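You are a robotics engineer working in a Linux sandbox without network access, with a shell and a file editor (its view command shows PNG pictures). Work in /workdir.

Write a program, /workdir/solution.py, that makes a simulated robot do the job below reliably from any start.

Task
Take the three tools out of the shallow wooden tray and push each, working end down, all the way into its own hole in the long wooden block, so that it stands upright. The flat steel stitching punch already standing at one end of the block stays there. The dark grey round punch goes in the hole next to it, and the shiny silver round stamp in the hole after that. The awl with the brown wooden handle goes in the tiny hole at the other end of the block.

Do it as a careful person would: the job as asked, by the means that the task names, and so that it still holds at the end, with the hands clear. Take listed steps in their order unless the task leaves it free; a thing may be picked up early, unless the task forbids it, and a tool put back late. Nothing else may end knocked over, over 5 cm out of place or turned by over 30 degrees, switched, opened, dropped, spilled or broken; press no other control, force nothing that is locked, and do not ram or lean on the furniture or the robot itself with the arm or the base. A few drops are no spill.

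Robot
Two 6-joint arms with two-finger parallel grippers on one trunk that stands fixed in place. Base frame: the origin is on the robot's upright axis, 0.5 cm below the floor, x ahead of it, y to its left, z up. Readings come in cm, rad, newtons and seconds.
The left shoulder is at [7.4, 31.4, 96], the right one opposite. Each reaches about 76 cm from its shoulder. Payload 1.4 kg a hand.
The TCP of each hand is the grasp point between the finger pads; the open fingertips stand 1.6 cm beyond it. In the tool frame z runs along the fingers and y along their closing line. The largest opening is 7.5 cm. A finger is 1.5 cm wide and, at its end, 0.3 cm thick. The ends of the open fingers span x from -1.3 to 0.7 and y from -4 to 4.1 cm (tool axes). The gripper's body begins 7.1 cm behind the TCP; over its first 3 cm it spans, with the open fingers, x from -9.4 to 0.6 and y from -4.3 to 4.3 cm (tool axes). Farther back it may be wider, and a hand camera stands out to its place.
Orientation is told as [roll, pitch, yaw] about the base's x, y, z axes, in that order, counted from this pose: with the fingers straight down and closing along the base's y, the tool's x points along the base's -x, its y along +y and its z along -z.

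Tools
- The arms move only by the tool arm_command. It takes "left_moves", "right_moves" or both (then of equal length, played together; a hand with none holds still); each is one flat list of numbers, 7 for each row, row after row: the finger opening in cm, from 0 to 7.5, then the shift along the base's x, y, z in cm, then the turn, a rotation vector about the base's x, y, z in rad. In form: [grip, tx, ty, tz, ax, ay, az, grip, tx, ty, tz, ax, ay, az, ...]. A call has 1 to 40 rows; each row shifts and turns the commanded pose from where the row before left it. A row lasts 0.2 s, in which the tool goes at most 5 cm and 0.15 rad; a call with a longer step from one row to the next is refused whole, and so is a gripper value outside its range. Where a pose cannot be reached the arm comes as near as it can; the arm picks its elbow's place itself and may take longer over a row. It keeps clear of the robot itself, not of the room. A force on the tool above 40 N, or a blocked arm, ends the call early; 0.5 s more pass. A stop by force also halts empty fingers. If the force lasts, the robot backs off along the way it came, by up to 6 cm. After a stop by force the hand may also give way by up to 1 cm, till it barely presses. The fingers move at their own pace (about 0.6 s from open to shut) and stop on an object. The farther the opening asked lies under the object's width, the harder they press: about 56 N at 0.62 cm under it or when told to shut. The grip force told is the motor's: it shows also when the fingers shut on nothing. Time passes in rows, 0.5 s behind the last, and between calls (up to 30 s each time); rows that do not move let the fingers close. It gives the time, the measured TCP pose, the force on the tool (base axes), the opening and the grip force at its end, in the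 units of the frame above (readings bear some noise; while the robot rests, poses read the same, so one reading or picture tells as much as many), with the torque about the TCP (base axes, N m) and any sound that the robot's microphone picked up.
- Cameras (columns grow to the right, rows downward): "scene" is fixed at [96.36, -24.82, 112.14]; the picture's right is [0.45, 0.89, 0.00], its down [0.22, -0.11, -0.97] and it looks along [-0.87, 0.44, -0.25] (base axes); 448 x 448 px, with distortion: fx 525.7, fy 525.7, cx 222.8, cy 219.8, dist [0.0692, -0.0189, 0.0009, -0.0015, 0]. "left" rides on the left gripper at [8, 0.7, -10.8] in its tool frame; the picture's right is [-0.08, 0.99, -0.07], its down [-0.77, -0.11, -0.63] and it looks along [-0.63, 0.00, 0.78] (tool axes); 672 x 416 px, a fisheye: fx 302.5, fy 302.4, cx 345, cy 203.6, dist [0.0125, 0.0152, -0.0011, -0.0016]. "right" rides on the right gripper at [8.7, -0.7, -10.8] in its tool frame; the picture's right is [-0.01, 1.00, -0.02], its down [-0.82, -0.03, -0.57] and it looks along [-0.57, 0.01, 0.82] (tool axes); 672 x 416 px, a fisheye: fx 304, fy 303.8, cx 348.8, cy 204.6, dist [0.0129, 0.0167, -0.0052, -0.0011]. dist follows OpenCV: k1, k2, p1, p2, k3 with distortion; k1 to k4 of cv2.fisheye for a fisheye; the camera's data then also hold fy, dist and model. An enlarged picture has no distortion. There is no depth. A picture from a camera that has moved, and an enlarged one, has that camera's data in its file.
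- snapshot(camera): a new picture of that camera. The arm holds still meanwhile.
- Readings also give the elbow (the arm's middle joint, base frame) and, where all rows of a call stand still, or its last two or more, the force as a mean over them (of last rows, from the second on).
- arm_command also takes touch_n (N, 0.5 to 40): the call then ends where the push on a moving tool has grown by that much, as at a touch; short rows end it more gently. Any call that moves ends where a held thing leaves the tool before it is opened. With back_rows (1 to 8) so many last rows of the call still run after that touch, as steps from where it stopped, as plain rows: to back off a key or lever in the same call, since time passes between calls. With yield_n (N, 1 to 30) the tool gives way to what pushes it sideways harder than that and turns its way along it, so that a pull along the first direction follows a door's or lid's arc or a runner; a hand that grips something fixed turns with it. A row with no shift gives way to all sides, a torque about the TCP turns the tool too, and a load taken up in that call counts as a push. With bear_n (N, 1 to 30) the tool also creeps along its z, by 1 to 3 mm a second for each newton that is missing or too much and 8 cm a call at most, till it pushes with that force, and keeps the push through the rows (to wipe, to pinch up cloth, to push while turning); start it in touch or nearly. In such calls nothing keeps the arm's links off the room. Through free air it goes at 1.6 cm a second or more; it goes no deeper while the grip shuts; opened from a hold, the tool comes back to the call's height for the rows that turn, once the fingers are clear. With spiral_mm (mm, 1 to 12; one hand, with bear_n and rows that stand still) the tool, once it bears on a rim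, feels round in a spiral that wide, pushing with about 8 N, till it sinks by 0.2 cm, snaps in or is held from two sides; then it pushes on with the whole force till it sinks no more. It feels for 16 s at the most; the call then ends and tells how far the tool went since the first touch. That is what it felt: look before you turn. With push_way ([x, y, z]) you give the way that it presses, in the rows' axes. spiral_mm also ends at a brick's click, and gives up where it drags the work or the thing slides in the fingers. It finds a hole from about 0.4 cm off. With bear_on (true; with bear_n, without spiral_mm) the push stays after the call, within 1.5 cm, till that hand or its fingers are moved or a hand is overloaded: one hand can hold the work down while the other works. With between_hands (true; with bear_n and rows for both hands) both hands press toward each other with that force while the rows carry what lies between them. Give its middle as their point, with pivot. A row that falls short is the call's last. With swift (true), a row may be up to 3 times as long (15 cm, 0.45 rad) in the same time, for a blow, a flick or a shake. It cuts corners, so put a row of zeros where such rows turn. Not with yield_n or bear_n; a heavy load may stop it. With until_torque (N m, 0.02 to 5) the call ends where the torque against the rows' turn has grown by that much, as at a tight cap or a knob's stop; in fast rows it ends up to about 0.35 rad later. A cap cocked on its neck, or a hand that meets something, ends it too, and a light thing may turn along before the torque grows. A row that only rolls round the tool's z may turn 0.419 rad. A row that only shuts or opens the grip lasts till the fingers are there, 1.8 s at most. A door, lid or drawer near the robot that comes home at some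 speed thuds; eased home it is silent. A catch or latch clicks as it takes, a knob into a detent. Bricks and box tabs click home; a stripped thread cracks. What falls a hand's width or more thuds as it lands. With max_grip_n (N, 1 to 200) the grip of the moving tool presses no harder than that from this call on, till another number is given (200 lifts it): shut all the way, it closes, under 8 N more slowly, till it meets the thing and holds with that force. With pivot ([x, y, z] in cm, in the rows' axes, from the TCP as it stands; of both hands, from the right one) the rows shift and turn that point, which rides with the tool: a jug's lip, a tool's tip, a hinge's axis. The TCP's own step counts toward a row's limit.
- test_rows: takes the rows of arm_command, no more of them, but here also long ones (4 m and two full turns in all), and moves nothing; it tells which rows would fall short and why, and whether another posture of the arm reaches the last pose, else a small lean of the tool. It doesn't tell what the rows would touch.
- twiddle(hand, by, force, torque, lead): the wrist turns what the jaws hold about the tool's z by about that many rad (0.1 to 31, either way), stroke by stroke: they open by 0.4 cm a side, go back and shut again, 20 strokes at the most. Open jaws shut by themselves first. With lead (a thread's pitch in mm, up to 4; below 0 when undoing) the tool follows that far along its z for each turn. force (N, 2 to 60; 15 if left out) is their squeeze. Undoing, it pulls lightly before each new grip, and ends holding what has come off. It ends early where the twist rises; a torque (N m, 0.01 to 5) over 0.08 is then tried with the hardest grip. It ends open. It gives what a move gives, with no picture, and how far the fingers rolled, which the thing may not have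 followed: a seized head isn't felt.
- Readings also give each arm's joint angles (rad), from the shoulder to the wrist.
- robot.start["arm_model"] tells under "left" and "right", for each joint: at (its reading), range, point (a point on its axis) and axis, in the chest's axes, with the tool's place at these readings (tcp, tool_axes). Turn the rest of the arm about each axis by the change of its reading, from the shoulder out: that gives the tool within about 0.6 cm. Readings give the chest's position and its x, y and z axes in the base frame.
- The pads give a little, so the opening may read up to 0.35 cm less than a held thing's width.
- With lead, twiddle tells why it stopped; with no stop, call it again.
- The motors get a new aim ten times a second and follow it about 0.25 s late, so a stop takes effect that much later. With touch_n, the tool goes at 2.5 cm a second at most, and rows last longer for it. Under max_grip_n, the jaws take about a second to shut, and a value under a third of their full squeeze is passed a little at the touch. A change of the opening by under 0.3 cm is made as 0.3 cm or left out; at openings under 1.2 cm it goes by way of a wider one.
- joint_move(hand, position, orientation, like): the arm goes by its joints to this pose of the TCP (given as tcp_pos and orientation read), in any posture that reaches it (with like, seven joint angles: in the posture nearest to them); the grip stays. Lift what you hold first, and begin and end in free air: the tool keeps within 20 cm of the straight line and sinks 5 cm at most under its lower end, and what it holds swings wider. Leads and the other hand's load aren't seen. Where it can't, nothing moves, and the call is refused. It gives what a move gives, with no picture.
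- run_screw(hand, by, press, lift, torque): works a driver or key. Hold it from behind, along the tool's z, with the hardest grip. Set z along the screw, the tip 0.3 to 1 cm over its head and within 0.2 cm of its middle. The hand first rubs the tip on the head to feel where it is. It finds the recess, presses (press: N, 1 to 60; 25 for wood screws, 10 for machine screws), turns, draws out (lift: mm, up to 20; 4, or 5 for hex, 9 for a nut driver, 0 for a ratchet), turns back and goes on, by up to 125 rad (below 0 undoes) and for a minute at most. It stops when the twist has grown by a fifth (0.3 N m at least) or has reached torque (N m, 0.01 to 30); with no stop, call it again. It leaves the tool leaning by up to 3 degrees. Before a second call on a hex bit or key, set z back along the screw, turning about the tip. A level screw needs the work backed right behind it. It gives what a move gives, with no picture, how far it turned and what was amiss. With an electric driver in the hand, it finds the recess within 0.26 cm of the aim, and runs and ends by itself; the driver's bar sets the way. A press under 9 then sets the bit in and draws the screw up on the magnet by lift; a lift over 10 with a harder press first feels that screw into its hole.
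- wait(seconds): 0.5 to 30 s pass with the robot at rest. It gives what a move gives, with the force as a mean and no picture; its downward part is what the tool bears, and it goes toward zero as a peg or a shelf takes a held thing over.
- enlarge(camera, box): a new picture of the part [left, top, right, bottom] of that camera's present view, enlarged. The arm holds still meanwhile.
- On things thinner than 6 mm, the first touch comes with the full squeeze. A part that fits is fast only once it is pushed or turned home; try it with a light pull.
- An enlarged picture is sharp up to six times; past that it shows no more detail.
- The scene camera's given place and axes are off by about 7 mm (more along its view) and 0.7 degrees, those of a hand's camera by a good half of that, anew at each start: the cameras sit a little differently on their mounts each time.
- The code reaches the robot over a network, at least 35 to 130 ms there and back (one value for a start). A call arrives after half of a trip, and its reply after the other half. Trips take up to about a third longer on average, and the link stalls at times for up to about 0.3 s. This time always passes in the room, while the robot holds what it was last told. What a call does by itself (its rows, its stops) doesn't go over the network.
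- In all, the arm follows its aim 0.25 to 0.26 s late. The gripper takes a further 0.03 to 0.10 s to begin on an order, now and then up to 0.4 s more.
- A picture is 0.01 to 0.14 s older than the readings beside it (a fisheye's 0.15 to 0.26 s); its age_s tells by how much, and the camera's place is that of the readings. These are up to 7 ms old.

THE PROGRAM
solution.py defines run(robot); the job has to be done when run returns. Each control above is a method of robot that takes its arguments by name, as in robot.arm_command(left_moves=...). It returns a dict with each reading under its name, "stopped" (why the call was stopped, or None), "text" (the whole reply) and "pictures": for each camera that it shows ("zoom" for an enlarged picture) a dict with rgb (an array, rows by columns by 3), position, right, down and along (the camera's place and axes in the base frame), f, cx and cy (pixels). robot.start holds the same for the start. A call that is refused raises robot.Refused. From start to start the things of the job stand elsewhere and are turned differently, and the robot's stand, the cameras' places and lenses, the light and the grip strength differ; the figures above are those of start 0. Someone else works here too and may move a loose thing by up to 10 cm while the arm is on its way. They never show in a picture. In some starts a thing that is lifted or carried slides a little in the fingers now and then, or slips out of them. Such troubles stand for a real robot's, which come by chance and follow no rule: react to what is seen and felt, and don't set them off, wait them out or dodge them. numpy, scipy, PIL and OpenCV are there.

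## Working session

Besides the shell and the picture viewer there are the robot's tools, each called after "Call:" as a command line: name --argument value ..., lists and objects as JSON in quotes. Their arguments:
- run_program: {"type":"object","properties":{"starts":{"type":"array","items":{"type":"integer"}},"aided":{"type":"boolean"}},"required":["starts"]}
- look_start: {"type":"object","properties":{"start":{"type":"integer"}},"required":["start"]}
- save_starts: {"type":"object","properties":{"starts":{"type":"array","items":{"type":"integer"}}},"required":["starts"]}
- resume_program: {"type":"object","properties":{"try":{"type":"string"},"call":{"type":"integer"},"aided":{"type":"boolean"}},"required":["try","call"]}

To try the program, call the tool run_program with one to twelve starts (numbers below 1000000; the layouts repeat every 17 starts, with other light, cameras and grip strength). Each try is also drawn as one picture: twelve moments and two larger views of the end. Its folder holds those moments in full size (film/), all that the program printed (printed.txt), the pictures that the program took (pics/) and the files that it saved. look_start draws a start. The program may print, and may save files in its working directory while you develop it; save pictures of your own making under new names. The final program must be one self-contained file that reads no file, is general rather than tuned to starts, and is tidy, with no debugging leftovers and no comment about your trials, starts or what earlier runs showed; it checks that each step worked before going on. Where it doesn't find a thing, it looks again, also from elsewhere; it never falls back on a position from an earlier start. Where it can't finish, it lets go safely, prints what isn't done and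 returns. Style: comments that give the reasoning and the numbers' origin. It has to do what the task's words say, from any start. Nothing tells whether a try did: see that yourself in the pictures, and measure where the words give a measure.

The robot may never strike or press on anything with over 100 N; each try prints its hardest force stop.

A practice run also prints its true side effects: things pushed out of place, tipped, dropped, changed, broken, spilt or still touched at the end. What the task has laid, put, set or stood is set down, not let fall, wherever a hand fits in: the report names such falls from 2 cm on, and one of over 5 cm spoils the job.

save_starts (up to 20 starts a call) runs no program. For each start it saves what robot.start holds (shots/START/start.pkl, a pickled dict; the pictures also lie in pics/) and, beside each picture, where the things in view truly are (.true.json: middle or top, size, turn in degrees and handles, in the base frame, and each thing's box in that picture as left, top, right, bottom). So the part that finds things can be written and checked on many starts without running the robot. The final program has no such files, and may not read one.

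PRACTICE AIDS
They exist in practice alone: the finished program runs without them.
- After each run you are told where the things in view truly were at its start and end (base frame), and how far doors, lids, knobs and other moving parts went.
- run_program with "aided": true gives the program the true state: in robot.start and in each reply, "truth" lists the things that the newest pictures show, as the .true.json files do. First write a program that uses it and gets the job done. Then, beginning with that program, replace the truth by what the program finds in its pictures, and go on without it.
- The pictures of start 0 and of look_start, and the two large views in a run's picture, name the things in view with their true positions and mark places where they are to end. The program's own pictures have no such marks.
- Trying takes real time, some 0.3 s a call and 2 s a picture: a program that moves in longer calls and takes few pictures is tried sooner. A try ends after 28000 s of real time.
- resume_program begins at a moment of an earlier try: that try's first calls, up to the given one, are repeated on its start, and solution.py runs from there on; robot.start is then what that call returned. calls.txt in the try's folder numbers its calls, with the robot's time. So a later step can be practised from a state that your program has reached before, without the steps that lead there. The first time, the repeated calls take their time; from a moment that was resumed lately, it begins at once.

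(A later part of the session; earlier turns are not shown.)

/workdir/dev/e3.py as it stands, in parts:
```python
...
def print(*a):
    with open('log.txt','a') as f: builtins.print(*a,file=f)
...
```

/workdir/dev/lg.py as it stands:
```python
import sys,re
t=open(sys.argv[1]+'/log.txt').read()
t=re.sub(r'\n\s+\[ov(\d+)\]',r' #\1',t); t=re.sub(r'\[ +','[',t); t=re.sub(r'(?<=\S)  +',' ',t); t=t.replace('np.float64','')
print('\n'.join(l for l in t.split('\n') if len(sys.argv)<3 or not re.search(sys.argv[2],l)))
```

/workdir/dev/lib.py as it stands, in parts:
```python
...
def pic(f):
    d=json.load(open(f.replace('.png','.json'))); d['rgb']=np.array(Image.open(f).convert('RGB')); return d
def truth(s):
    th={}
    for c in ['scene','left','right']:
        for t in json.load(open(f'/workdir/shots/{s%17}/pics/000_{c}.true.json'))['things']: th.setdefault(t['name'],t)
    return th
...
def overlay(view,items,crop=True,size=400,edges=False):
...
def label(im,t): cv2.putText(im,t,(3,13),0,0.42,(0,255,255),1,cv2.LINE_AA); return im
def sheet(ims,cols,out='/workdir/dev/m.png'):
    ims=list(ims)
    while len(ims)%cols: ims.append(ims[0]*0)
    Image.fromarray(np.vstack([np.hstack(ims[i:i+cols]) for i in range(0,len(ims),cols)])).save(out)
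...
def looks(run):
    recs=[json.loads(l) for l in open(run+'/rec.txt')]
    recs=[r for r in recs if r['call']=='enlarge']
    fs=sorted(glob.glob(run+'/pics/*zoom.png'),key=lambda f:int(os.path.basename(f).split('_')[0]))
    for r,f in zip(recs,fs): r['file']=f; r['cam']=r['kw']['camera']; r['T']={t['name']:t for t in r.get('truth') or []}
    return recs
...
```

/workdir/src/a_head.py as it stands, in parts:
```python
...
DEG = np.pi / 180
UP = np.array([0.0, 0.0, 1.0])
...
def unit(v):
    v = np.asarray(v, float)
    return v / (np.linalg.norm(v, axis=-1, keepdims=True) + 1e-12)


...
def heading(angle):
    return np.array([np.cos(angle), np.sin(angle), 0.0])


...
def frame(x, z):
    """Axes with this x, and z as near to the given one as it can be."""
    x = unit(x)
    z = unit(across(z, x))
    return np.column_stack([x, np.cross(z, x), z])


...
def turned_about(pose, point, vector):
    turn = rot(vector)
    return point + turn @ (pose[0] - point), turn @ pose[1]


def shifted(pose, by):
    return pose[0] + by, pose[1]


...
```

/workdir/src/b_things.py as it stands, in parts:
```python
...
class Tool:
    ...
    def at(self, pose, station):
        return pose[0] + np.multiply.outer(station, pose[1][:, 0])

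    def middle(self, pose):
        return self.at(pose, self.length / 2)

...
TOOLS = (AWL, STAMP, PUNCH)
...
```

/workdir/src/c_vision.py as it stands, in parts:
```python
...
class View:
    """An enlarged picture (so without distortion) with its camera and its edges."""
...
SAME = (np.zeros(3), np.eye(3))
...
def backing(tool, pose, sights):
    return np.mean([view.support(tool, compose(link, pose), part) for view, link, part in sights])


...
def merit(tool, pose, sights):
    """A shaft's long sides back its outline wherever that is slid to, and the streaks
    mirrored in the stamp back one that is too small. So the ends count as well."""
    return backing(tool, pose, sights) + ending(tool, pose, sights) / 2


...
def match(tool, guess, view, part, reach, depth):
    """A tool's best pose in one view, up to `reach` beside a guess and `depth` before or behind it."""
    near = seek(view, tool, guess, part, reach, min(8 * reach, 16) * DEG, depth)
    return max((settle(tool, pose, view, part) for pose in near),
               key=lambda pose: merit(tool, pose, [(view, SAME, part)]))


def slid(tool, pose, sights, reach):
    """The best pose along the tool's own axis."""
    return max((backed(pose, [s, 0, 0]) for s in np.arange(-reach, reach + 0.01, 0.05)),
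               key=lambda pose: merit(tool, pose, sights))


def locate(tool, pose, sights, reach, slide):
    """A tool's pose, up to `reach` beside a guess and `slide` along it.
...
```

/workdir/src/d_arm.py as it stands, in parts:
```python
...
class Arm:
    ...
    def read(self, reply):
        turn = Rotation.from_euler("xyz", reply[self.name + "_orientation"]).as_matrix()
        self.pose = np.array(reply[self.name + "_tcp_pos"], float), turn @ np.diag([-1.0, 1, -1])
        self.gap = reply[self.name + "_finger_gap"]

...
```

View /workdir/dev/m.png

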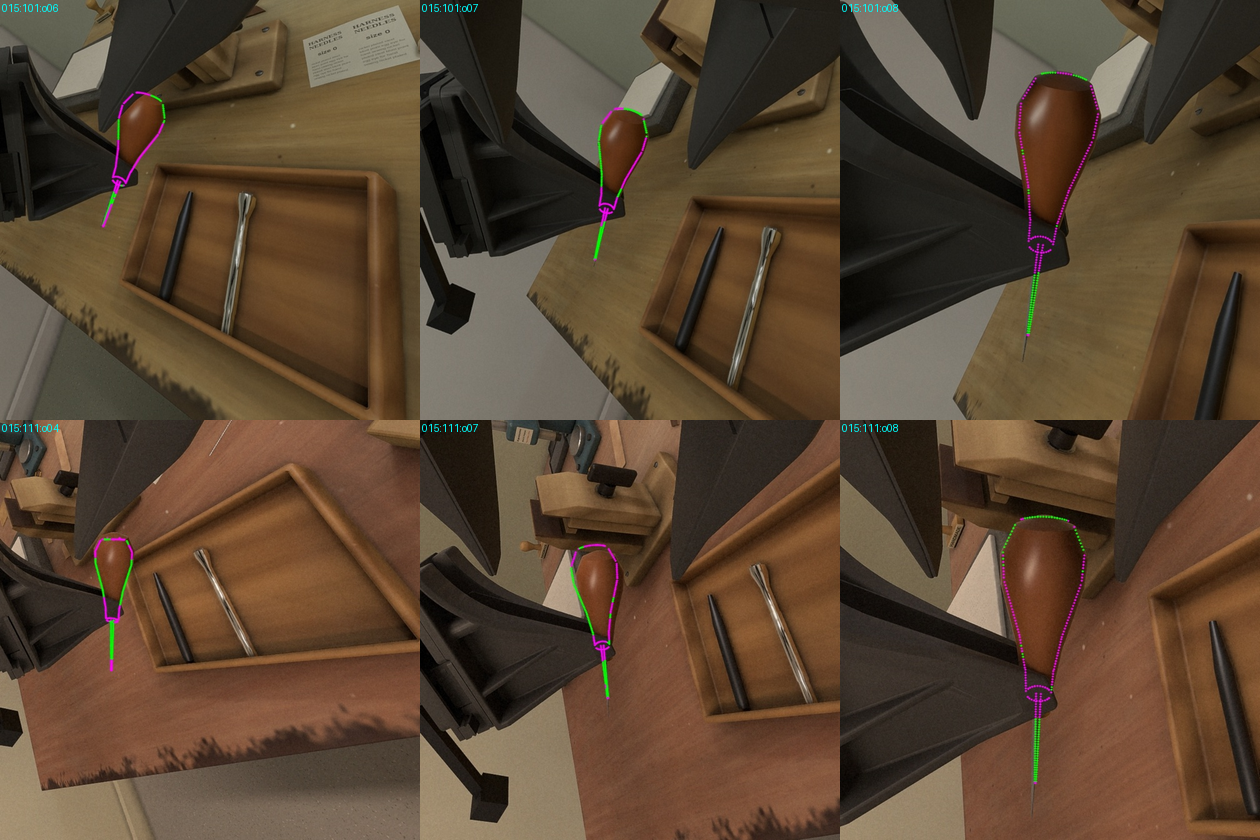

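```bash
cd /workdir && cat > dev/t16.py <<'EOF'
# merit against distance for measure pairs and the glance that follows
exec(open('/workdir/dev/lib.py').read())
names=sys.argv[1]; TOOL={t.name:t for t in TOOLS}
def curve(tool,pose,sights,F):
    R=[]
    for farther in F:
        poses = [slid(tool, shifted(pose, farther * unit(tool.middle(pose) - s[0].eye)), [s], 0.8) for s in sights]
        R.append(np.mean([merit(tool, one, [s]) for one, s in zip(poses, sights)]))
    return np.array(R)
FF=np.arange(-3.6,3.61,0.2)
def say(R):
    i=R.argmax(); o=np.where(np.abs(FF-FF[i])>0.9,R,-1).argmax()
    return f'{FF[i]:+.1f} {R[i]:.2f} (0:{R[18]:.2f}, {FF[o]:+.1f}:{R[o]:.2f})'
for d in sorted(sum([glob.glob(f'/workdir/runs/{r}_*') for r in sys.argv[2:]],[])):
    L=looks(d); F=[json.loads(l) for l in open(d+'/fits.txt')]; k=0
    for a,b,c in zip(F,F[1:],F[2:]):
        if len(a['items'])==1 and len(b['items'])==1 and a['look']==b['look'] and a['items'][0][0]==b['items'][0][0]!='block':
            tool=TOOL[a['items'][0][0]]
            if tool.name.split()[-1][0] not in names: continue
            k+=1
            if k>6: break
            pose=np.array(a['items'][0][1]),np.array(a['items'][0][2])
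            S=[]
            for f,r in ((a,L[a['look']-2]),(b,L[a['look']-1]),(c,L[c['look']-1])):
                v=View(pic(r['file'])); v.eye=np.array(f['eye']); S.append((v,SAME,None))
            q=locate(tool,pose,S[:2],1.2,1.2)
            used=(tool.middle(pose)-tool.middle(q))@unit(tool.middle(q)-S[1][0].eye)
            t=''
            if c['look']==a['look']+1 and len(c['items'])==1:
                t='| glance '+say(curve(tool,(np.array(c['items'][0][1]),np.array(c['items'][0][2])),S[2:],FF))
            print(d[14:17],d[-3:],f"{a['ov']:3d}",tool.name[-5:],'tray' if pose[0][2]<85 else 'air ',say(curve(tool,q,S[:2],FF)),f'used {used:+.1f}',t,flush=True)
EOF
export OMP_NUM_THREADS=1 OPENBLAS_NUM_THREADS=1; (timeout 570 python dev/t16.py a 014 015 > /tmp/a.txt &  timeout 570 python dev/t16.py sp 014 015 >/tmp/b.txt; wait); cat /tmp/a.txt; grep -v xxx /tmp/b.txt | sort -k4,5 -s
```

```text
014 101   1 awl tray -0.6 0.94 (0:0.76, -1.6:0.81) used -0.5 | glance +0.0 0.91 (0:0.91, -1.0:0.81)
014 101   4 awl air  -0.2 1.08 (0:1.06, -1.2:0.98) used -0.1 | glance -0.6 0.98 (0:0.84, +0.4:0.77)
014 103   1 awl tray +0.2 0.87 (0:0.85, -0.8:0.81) used +0.0 | glance +0.2 0.84 (0:0.82, -0.8:0.76)
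014 103   4 awl air  +0.0 0.66 (0:0.66, +1.6:0.58) used -0.1 | glance +0.4 0.74 (0:0.61, +1.8:0.57)
014 107   1 awl tray -0.2 0.88 (0:0.86, -1.2:0.74) used -0.1 | glance +0.0 0.80 (0:0.80, -1.4:0.73)
014 107   4 awl air  +0.2 0.91 (0:0.91, -0.8:0.78) used -0.0 | glance -0.2 0.98 (0:0.95, +0.8:0.77)
014 108   1 awl tray +0.0 1.04 (0:1.04, +1.0:0.93) used -0.3 
014 108   3 awl tray +0.2 0.86 (0:0.85, +1.2:0.76) used +0.2 | glance +0.0 0.90 (0:0.90, -1.2:0.84)
014 108   6 awl air  +0.4 0.91 (0:0.86, +1.6:0.82) used +0.4 | glance +0.2 0.69 (0:0.67, +1.2:0.54)
015 101   1 awl tray +2.0 0.83 (0:0.70, +3.0:0.75) used +0.9 
015 101   3 awl tray -0.4 0.92 (0:0.78, -1.4:0.83) used -0.4 | glance +0.0 0.86 (0:0.86, -1.0:0.80)
015 101   6 awl air  -1.0 0.86 (0:0.75, -2.0:0.78) used -0.6 | glance -1.6 0.85 (0:0.69, -0.6:0.74)
015 101   9 awl tray +2.8 0.74 (0:0.66, +1.4:0.72) used +0.5 
015 109   1 awl tray +0.2 1.02 (0:1.00, -0.8:0.94) used +0.4 | glance -0.8 1.09 (0:0.96, +0.2:0.94)
015 109   4 awl air  +0.8 0.73 (0:0.63, -0.2:0.62) used +0.6 | glance +0.2 0.61 (0:0.59, +1.2:0.60)
015 110   1 awl tray -1.4 0.53 (0:0.45, -2.6:0.53) used +0.1 
015 110   3 awl tray -1.6 0.69 (0:0.54, -2.6:0.62) used -0.2 | glance +0.2 0.73 (0:0.67, +1.2:0.64)
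015 110   6 awl air  +0.2 0.93 (0:0.91, +1.6:0.81) used +0.2 | glance -0.2 0.96 (0:0.93, +0.8:0.78)
015 111   1 awl tray +0.0 0.93 (0:0.93, -1.0:0.79) used +0.2 | glance -0.6 0.95 (0:0.94, +0.4:0.84)
015 111   4 awl air  +3.6 0.61 (0:0.56, +2.4:0.59) used +1.5 
015 111   6 awl air  -1.8 0.66 (0:0.57, -0.8:0.61) used -0.9 | glance -1.4 0.70 (0:0.58, -2.8:0.59)
015 111   9 awl air  +0.6 0.71 (0:0.67, +1.6:0.65) used +0.2 | glance -0.2 0.70 (0:0.67, +1.4:0.63)
015 112   1 awl tray +0.2 0.86 (0:0.82, -1.0:0.77) used +0.3 | glance +0.0 0.84 (0:0.84, -1.0:0.74)
015 112   4 awl air  +0.2 0.83 (0:0.82, -0.8:0.73) used -0.0 | glance +0.2 0.61 (0:0.60, +1.2:0.57)
015 113   1 awl tray +0.0 0.90 (0:0.90, -1.0:0.80) used +0.1 | glance +0.0 0.88 (0:0.88, -1.0:0.76)
015 113   4 awl air  -0.6 0.75 (0:0.65, +1.0:0.67) used -0.5 | glance -0.8 0.62 (0:0.53, +2.6:0.61)
014 101  55 punch air  -3.2 0.29 (0:0.26, -2.0:0.29) used -4.6 
014 103  47 punch air  +0.0 0.87 (0:0.87, +1.0:0.80) used -0.0 | glance -0.2 0.93 (0:0.91, +0.8:0.74)
014 107  43 punch air  -0.2 0.91 (0:0.88, -1.2:0.79) used -0.2 | glance +0.6 0.94 (0:0.84, -0.4:0.76)
014 108  92 punch air  +0.0 1.13 (0:1.13, -1.0:0.96) used -0.1 | glance +0.0 1.06 (0:1.06, -1.0:0.88)
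015 109  38 punch air  +0.2 1.08 (0:1.07, +1.2:0.98) used +0.2 | glance +0.0 0.95 (0:0.95, +1.0:0.73)
015 110  49 punch air  +0.0 1.12 (0:1.12, +1.0:1.06) used +0.0 | glance +0.0 1.10 (0:1.10, -1.2:0.92)
015 112  40 punch air  +0.2 1.01 (0:1.00, +1.2:0.95) used +0.0 | glance +0.0 0.77 (0:0.77, +1.0:0.65)
015 113  34 punch air  +0.0 0.98 (0:0.98, -1.0:0.88) used -0.0 | glance +0.0 0.99 (0:0.99, +1.0:0.66)
014 101  52 punch tray -0.4 1.27 (0:1.16, -1.4:1.04) used -0.4 | glance +0.0 1.28 (0:1.28, -1.0:0.88)
014 103  41 punch tray -0.4 1.17 (0:1.08, +0.6:0.88) used -0.2 | glance -0.4 1.10 (0:0.89, +0.6:0.73)
014 103  44 punch tray -0.2 1.19 (0:1.13, +0.8:0.85) used -0.2 | glance -0.6 1.13 (0:1.01, +0.4:0.85)
014 107  37 punch tray +0.4 1.23 (0:1.19, -0.6:0.93) used +0.4 | glance -1.0 0.21 (0:0.15, +0.2:0.15)
014 107  40 punch tray +0.0 1.21 (0:1.21, +1.0:0.94) used +0.0 | glance +0.2 1.19 (0:1.12, +1.2:0.88)
014 108  86 punch tray -0.6 1.21 (0:1.10, +0.4:0.97) used -0.4 | glance -0.2 1.23 (0:1.15, +0.8:0.88)
014 108  89 punch tray -0.4 1.16 (0:1.07, -1.4:0.95) used -0.4 | glance +0.0 1.23 (0:1.23, -1.0:0.85)
015 101  27 punch tray -0.8 1.21 (0:1.09, +0.2:1.05) used -0.5 | glance -0.6 1.10 (0:0.90, +0.4:0.77)
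015 101  30 punch tray -0.6 1.20 (0:1.10, +0.4:0.99) used -0.4 | glance -0.6 1.09 (0:0.85, +0.4:0.77)
015 101  33 punch tray -0.6 1.20 (0:1.11, +0.4:1.00) used -0.4 | glance -0.8 1.10 (0:0.87, +0.2:0.83)
015 101  36 punch tray -0.4 1.19 (0:1.11, -1.4:0.97) used -0.4 | glance -0.6 1.09 (0:0.92, +0.4:0.79)
015 109  35 punch tray -1.2 1.26 (0:0.98, -2.2:1.04) used -1.1 | glance +0.0 1.23 (0:1.23, -1.0:0.97)
015 110  46 punch tray -0.2 0.93 (0:0.92, +0.8:0.75) used -0.5 | glance -0.2 1.04 (0:1.02, +0.8:0.74)
015 112  37 punch tray -0.6 1.21 (0:1.07, -1.6:0.98) used -0.4 | glance -0.2 1.21 (0:1.16, +0.8:0.86)
015 113  31 punch tray +0.0 1.32 (0:1.32, +1.0:1.05) used -0.0 | glance +0.2 1.27 (0:1.24, +1.2:0.91)
014 101  30 stamp air  -0.4 1.20 (0:1.18, +0.6:1.12) used -0.2 | glance +0.0 1.16 (0:1.16, +1.0:1.02)
014 103  24 stamp air  -0.4 0.67 (0:0.67, +1.0:0.65) used +0.4 | glance -0.4 0.88 (0:0.83, +0.6:0.69)
014 107  22 stamp air  +0.2 0.77 (0:0.76, +1.2:0.71) used +0.1 | glance +0.0 0.86 (0:0.86, -1.0:0.69)
014 108  61 stamp air  +0.2 1.03 (0:1.02, +1.2:0.93) used +0.1 | glance +0.0 1.11 (0:1.11, +1.0:0.89)
015 101  14 stamp air  +1.2 0.96 (0:0.87, +2.2:0.89) used +0.6 | glance +0.2 0.98 (0:0.96, +1.2:0.83)
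015 109  20 stamp air  +0.2 0.81 (0:0.79, +1.2:0.79) used -0.1 | glance +0.4 0.83 (0:0.78, +1.4:0.70)
015 110  27 stamp air  -0.4 1.09 (0:1.06, +0.6:1.01) used -0.2 | glance +0.0 0.87 (0:0.87, +1.0:0.73)
015 111  31 stamp air  +2.6 0.51 (0:0.45, +3.6:0.50) used -0.3 | glance -0.8 0.61 (0:0.59, -1.8:0.58)
015 111  34 stamp air  +2.0 0.68 (0:0.64, +3.0:0.67) used +0.2 | glance -0.8 0.68 (0:0.57, -1.8:0.61)
015 111  37 stamp air  -0.2 0.66 (0:0.66, -1.4:0.66) used -0.5 | glance +0.8 0.67 (0:0.62, -1.0:0.62)
015 111  40 stamp air  +1.6 0.71 (0:0.67, +3.0:0.71) used +0.1 | glance +3.2 0.74 (0:0.66, -0.6:0.70)
015 111  43 stamp air  -0.8 0.69 (0:0.68, +0.2:0.66) used +0.3 | glance +0.2 0.67 (0:0.66, -1.0:0.63)
015 112  22 stamp air  +1.0 0.68 (0:0.66, +0.0:0.66) used +0.1 | glance +0.6 0.52 (0:0.50, +1.6:0.50)
015 113  20 stamp air  -0.2 1.10 (0:1.09, +0.8:1.00) used -0.2 | glance +0.4 0.93 (0:0.83, +1.4:0.88)
014 101  21 stamp tray -0.2 1.14 (0:1.13, -1.2:0.94) used +0.0 | glance -0.8 1.08 (0:0.98, +0.2:0.90)
014 101  24 stamp tray -0.4 1.18 (0:1.13, +0.6:0.96) used -0.4 | glance +0.0 1.10 (0:1.10, +1.0:0.81)
014 101  27 stamp tray -0.2 1.21 (0:1.17, -1.2:0.99) used -0.2 | glance -0.2 1.08 (0:1.07, +0.8:0.88)
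014 103  21 stamp tray -0.2 1.11 (0:1.08, -1.2:0.87) used -0.1 | glance +0.0 1.08 (0:1.08, -1.0:0.76)
014 107  19 stamp tray +0.0 1.08 (0:1.08, +1.0:0.89) used -0.0 | glance +0.2 1.14 (0:1.12, -0.8:0.84)
014 108  55 stamp tray -0.6 1.12 (0:1.01, +0.4:0.89) used -0.3 | glance +0.0 1.18 (0:1.18, +1.0:0.90)
014 108  58 stamp tray -0.6 1.15 (0:1.02, +0.4:0.90) used -0.6 | glance +0.2 1.20 (0:1.18, -0.8:0.87)
015 101  11 stamp tray +0.0 1.11 (0:1.11, -1.0:0.95) used -0.1 | glance -0.4 1.10 (0:1.06, +3.2:0.84)
015 109  17 stamp tray -1.4 1.19 (0:0.92, -0.4:1.02) used -1.2 | glance -0.2 1.19 (0:1.18, +0.8:0.94)
015 110  21 stamp tray +0.0 0.76 (0:0.76, +1.0:0.71) used +0.3 | glance +0.0 0.90 (0:0.90, -1.0:0.69)
015 110  24 stamp tray +0.6 0.78 (0:0.72, +1.6:0.74) used -0.0 | glance +0.8 0.95 (0:0.70, +1.8:0.73)
015 111  28 stamp tray +1.8 0.79 (0:0.67, +2.8:0.77) used +0.6 | glance +1.6 0.91 (0:0.72, +0.6:0.85)
015 112  19 stamp tray -0.2 1.09 (0:1.06, -1.2:0.91) used -0.3 | glance +0.0 1.13 (0:1.13, -1.0:0.84)
015 113  17 stamp tray +0.2 1.17 (0:1.16, -0.8:1.02) used +0.2 | glance +0.0 1.19 (0:1.19, -1.0:0.96)
```

```bash
cd /workdir && cat > dev/t17.py <<'EOF'
# free refit of glances: run:start:ov
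exec(open('/workdir/dev/lib.py').read())
TOOL={t.name:t for t in TOOLS}; ims=[]
for it in sys.argv[1:]:
    r,s,o=it.split(':'); d=f'/workdir/runs/{r}_start{s}'
    L=looks(d); f=[json.loads(l) for l in open(d+'/fits.txt')][int(o)-1]
    v=View(pic(L[f['look']-1]['file'])); v.eye=np.array(f['eye']); S=[(v,SAME,None)]
    tool=TOOL[f['items'][0][0]]; pose=np.array(f['items'][0][1]),np.array(f['items'][0][2])
    best=[]
    for t in range(-20,21,5):
        p=turned_about(pose,tool.at(pose,7),t*DEG*unit(np.cross(pose[1][:,0],v.eye-pose[0])))
        p=match(tool,p,v,None,0.8,2.5); best.append((backing(tool,p,S),t,p))
    b,t,p=max(best,key=first)
    print(it,[round(x[0],2) for x in best],'tilt',t,'dist',(tool.at(p,9.7)-tool.at(pose,9.7))@unit(tool.at(pose,9.7)-v.eye),'angle',np.degrees(np.arccos(unit(v.eye-tool.at(pose,9))@pose[1][:,0])))
    ims.append(label(overlay(v,[(tool,p,None)],size=420),f'{it} {b:.2f}'))
sheet(ims,3)
EOF
python dev/t17.py 014:103:6 015:109:6 015:111:8 015:112:6 015:113:6 015:101:8
```

```text
014:103:6 [np.float64(0.31), np.float64(0.48), np.float64(0.5), np.float64(0.51), np.float64(0.51), np.float64(0.51), np.float64(0.45), np.float64(0.41), np.float64(0.27)] tilt 0 dist 0.521354365870389 angle 68.59020181355721
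015:109:6 [np.float64(0.45), np.float64(0.42), np.float64(0.43), np.float64(0.54), np.float64(0.53), np.float64(0.54), np.float64(0.52), np.float64(0.53), np.float64(0.49)] tilt 5 dist 0.030497678453799474 angle 71.63382660486165
015:111:8 [np.float64(0.41), np.float64(0.54), np.float64(0.58), np.float64(0.58), np.float64(0.58), np.float64(0.54), np.float64(0.54), np.float64(0.49), np.float64(0.39)] tilt 0 dist -1.3862582146847815 angle 66.9379884973074
015:112:6 [np.float64(0.46), np.float64(0.45), np.float64(0.56), np.float64(0.47), np.float64(0.59), np.float64(0.56), np.float64(0.51), np.float64(0.5), np.float64(0.3)] tilt 0 dist 0.04414534815987417 angle 69.18830363178876
015:113:6 [np.float64(0.48), np.float64(0.47), np.float64(0.53), np.float64(0.55), np.float64(0.54), np.float64(0.55), np.float64(0.52), np.float64(0.53), np.float64(0.45)] tilt 5 dist -0.8197661757616227 angle 66.99911735195813
015:101:8 [np.float64(0.46), np.float64(0.57), np.float64(0.58), np.float64(0.63), np.float64(0.64), np.float64(0.63), np.float64(0.64), np.float64(0.61), np.float64(0.43)] tilt 10 dist -1.4375268369190444 angle 65.61062134134036
```

View /workdir/dev/m.png

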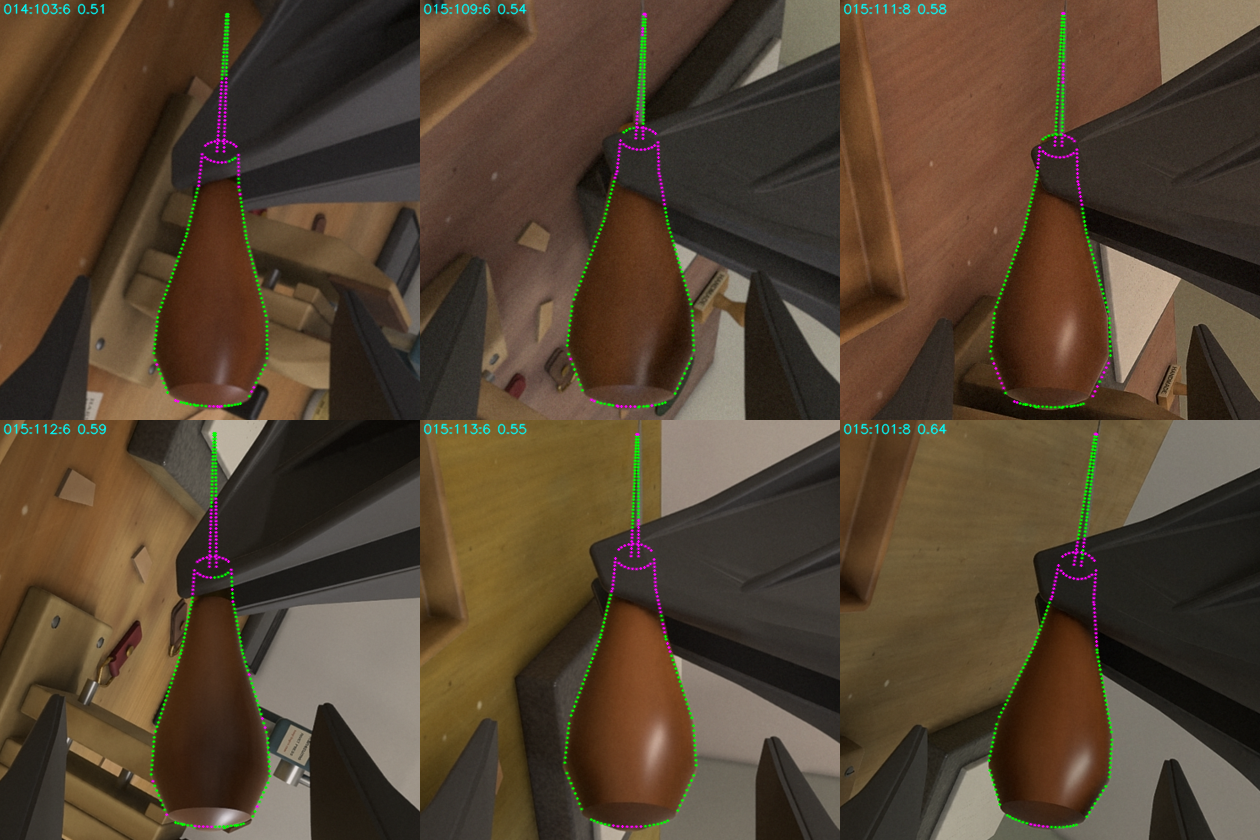

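```bash
cd /workdir && python - <<'EOF'
exec(open('dev/lib.py').read())
T=truth(16)
for k,t in T.items():
    if k in ('scratch awl','star stamp','round hole punch') or 'tray' in k: print(t)
EOF
grep -h -i -A12 "truly\|side effect" runs/015_start101/*.txt | head -40; ls runs/015_start101 | head -20
```

```text
{'name': 'round hole punch', 'centre': [44.9, 4.0, 80.6], 'size': [1.0, 1.0, 10.0], 'yaw': -96.0, 'tilt': 90, 'foot_top_z': [80.1, 81.1], 'box': [132, 303, 185, 316]}
{'name': 'star stamp', 'centre': [44.5, -1.6, 80.6], 'size': [1.2, 1.2, 10.5], 'yaw': -96.0, 'tilt': 91, 'foot_top_z': [79.9, 81.3], 'box': [153, 308, 207, 326]}
{'name': 'scratch awl', 'centre': [44.7, -4.3, 81.3], 'size': [2.9, 2.9, 11.5], 'yaw': 128.0, 'tilt': 86, 'foot_top_z': [79.5, 83.1], 'box': [151, 308, 228, 326]}
{'name': 'finished work tray', 'centre': [45.3, -1.0, 80.7], 'size': [18.9, 13.2, 2.4], 'yaw': -96.0, 'tilt': 0, 'foot_top_z': [79.5, 81.9], 'box': [112, 288, 251, 352]}
calls.txt
film
film.png
fits.txt
log.txt
ov001.jpg
ov002.jpg
ov003.jpg
ov004.jpg
ov005.jpg
ov006.jpg
ov007.jpg
ov008.jpg
ov009.jpg
ov010.jpg
ov011.jpg
ov012.jpg
ov013.jpg
ov014.jpg
ov015.jpg
```

```bash
cd /workdir && python - <<'EOF'
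exec(open('dev/lib.py').read())
for s in range(17):
    T=truth(s); tr=[t for k,t in T.items() if 'tray' in k][0]
    ax=frame(heading(tr['yaw']*DEG),UP); o=[]
    for k in ('round hole punch','star stamp','scratch awl'):
        if k in T:
            l=(np.array(T[k]['centre'])-tr['centre'])@ax
            o.append(f"{k[-5:]} {tr['size'][0]/2-abs(l[0]):.1f} {l[1]:+.1f}")
    print(s,tr['centre'][:2],tr['size'],tr['yaw'],*o,sep=' | ')
EOF
python dev/mont.py 3 420 015:101:o29 015:101:o38 015:101:o41
```

```text
0 | [40.5, 22.8] | [18.9, 13.2, 2.4] | -96.0 | punch 4.5 -0.8 | stamp 8.7 -0.7 | h awl 6.1 -0.3
1 | [43.5, 20.6] | [21.3, 14.9, 2.7] | -96.0 | punch 4.1 -1.0 | stamp 10.6 -1.0 | h awl 6.6 +0.4
2 | [44.7, 4.6] | [20.7, 14.5, 2.6] | -77.0 | punch 4.0 -1.1 | stamp 10.2 -1.2 | h awl 6.7 -0.2
3 | [51.0, -0.4] | [20.5, 14.4, 2.6] | -110.0 | punch 4.0 -1.1 | stamp 10.2 -1.2 | h awl 6.5 -0.3
4 | [47.0, 24.5] | [21.1, 14.8, 2.6] | -74.0 | punch 4.1 -1.0 | stamp 10.4 -1.1 | h awl 6.7 +0.0
5 | [44.5, 13.7] | [20.3, 14.2, 2.5] | -71.0 | punch 3.9 -1.1 | stamp 10.0 -1.2 | h awl 6.5 -0.3
6 | [48.4, 23.6] | [20.6, 14.5, 2.6] | -80.0 | punch 4.0 -1.1 | stamp 10.2 -1.2 | h awl 6.8 -0.2
7 | [42.0, 8.9] | [20.6, 14.5, 2.6] | -92.0 | punch 4.0 -1.1 | stamp 10.2 -1.2 | h awl 6.8 -0.2
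8 | [52.5, -3.0] | [18.9, 13.2, 2.4] | -77.0 | punch 4.5 -0.9 | stamp 8.7 -0.8 | h awl 6.1 -0.3
9 | [44.8, -1.3] | [20.1, 14.1, 2.5] | -105.0 | punch 4.0 -1.2 | stamp 9.9 -1.2 | h awl 6.6 -0.1
10 | [50.1, 21.4] | [20.6, 14.5, 2.6] | -103.0 | punch 4.0 -1.1 | stamp 10.2 -1.2 | h awl 6.8 -0.2
11 | [44.9, 2.5] | [19.4, 13.6, 2.4] | -82.0 | punch 3.8 -1.2 | stamp 8.9 -0.9 | h awl 6.2 -0.3
12 | [51.1, 17.7] | [18.7, 13.1, 2.3] | -73.0 | punch 4.5 -0.9 | stamp 9.0 -0.6 | h awl 6.1 -0.3
13 | [44.2, 32.0] | [20.6, 14.5, 2.6] | -72.0 | punch 4.0 -1.1 | stamp 10.2 -1.1 | h awl 6.8 -0.2
14 | [49.3, 18.2] | [20.6, 14.5, 2.6] | -78.0 | punch 3.9 -1.1 | stamp 10.1 -1.2 | h awl 6.8 -0.2
15 | [47.1, -1.6] | [20.0, 14.0, 2.5] | -101.0 | punch 3.8 -1.2 | stamp 9.8 -1.1 | h awl 6.7 -0.1
16 | [45.3, -1.0] | [18.9, 13.2, 2.4] | -96.0 | punch 4.5 -0.9 | stamp 8.8 -0.7 | h awl 6.1 -0.3
```

View /workdir/dev/m.png

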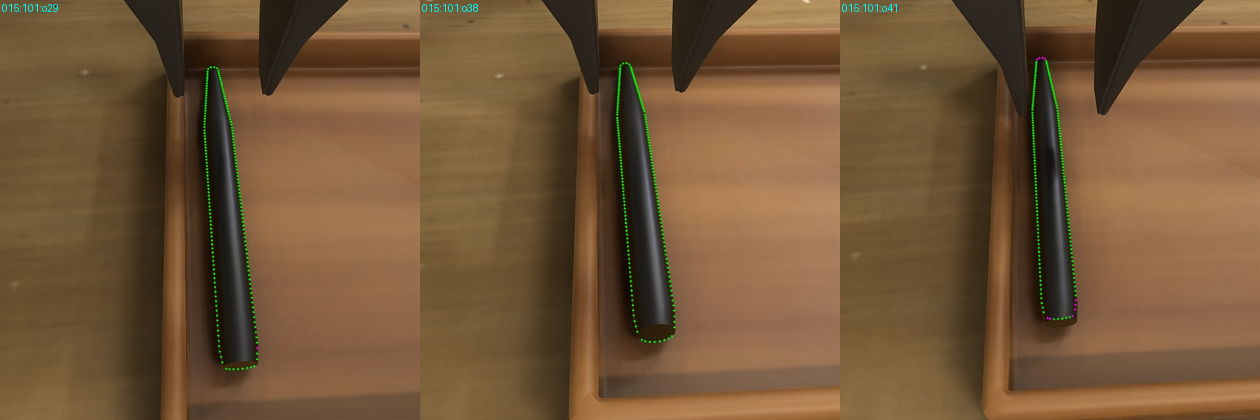

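```bash
cd /workdir && python dev/lg.py runs/015_start110 | grep -B12 -A6 "no clear way" | cut -c1-170; python dev/lg.py runs/015_start112 | grep -B7 "block is no longer"; python - <<'EOF'
exec(open('dev/lib.py').read())
for s in (0,3,8,16):
    T=truth(s)
    print(s,[(k,t.get('centre',t.get('top')),t.get('size')) for k,t in T.items() if 'bench' in k or 'block' in k or 'tray' in k])
EOF
```

```text
  grasp left 3.5 (-1, -25) -15 0.45
glance 0.9 [-0.24 -0.18 0.07] [-0.32 0.14 -0.77] #023
down [-0.86 -0.56 -0.82] [-7.8, 4.6, 0.8]
TROUBLE 88 194.5 the fingers met something above the round stamp
  travel left 0 0 1.48 18.47 0.52 13
    lying round stamp ((1.03), array([52.1, -4. , 79.2]))
  grasp left 3.5 (-1, -25) -5 0.42
  travel left 0 0 18.67 4.0 1.0 12
    lying round stamp ((1.06), array([54.4, -3.9, 79.5])) ((0.94), array([53.7, -3.7, 80.3]))
  grasp left 3.5 (-1, -25) -10 0.09
  posts [(5.5), (-1.5)] [(-1.1), (0.2)]
  travel left 0 0 3.92 -1.27 0.3 6
TROUBLE 93 204.0 the left arm has no clear way
  travel left 0 0 3.92 19.38 1.03 26
  travel right 0 0 19.28 15.49 9.37 19
    lying round stamp ((0.87), array([54. , -2.6, 79.5]))
  grasp left 3.5 (-1, -25) -10 0.4
  travel right 0 0 15.36 19.12 9.15 19
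  travel left 0 0 19.61 3.5 0.5 26
block? [52.84 6.82 80.09] 0.93 [54.16 -6.29 84.47] [0.02 0.03 1. ]
  insertion right 0.25 25.0 8.59
  travel left 0 0 5.41 18.77 2.76 17
  travel right 0 3 9.94 3.1 0.15 14
  observer (50, 30, 40)
  travel left 0 0 18.79 8.43 5.43 16
    block right 0.67 [-1.82 -1.06 -0.22] #043
TROUBLE 147 299.1 the block is no longer where it was seen
0 [('tool block', [46.6, -1.1, 82.5], [20.0, 5.5, 4.0]), ('finished work tray', [40.5, 22.8, 81.7], [18.9, 13.2, 2.4])]
3 [('tool block', [53.1, -25.9, 82.0], [20.0, 5.5, 4.0]), ('finished work tray', [51.0, -0.4, 81.3], [20.5, 14.4, 2.6])]
8 [('tool block', [51.0, -28.8, 82.2], [20.0, 5.5, 4.0]), ('finished work tray', [52.5, -3.0, 81.4], [18.9, 13.2, 2.4])]
16 [('tool block', [46.6, -25.6, 81.5], [20.0, 5.5, 4.0]), ('finished work tray', [45.3, -1.0, 80.7], [18.9, 13.2, 2.4])]
```

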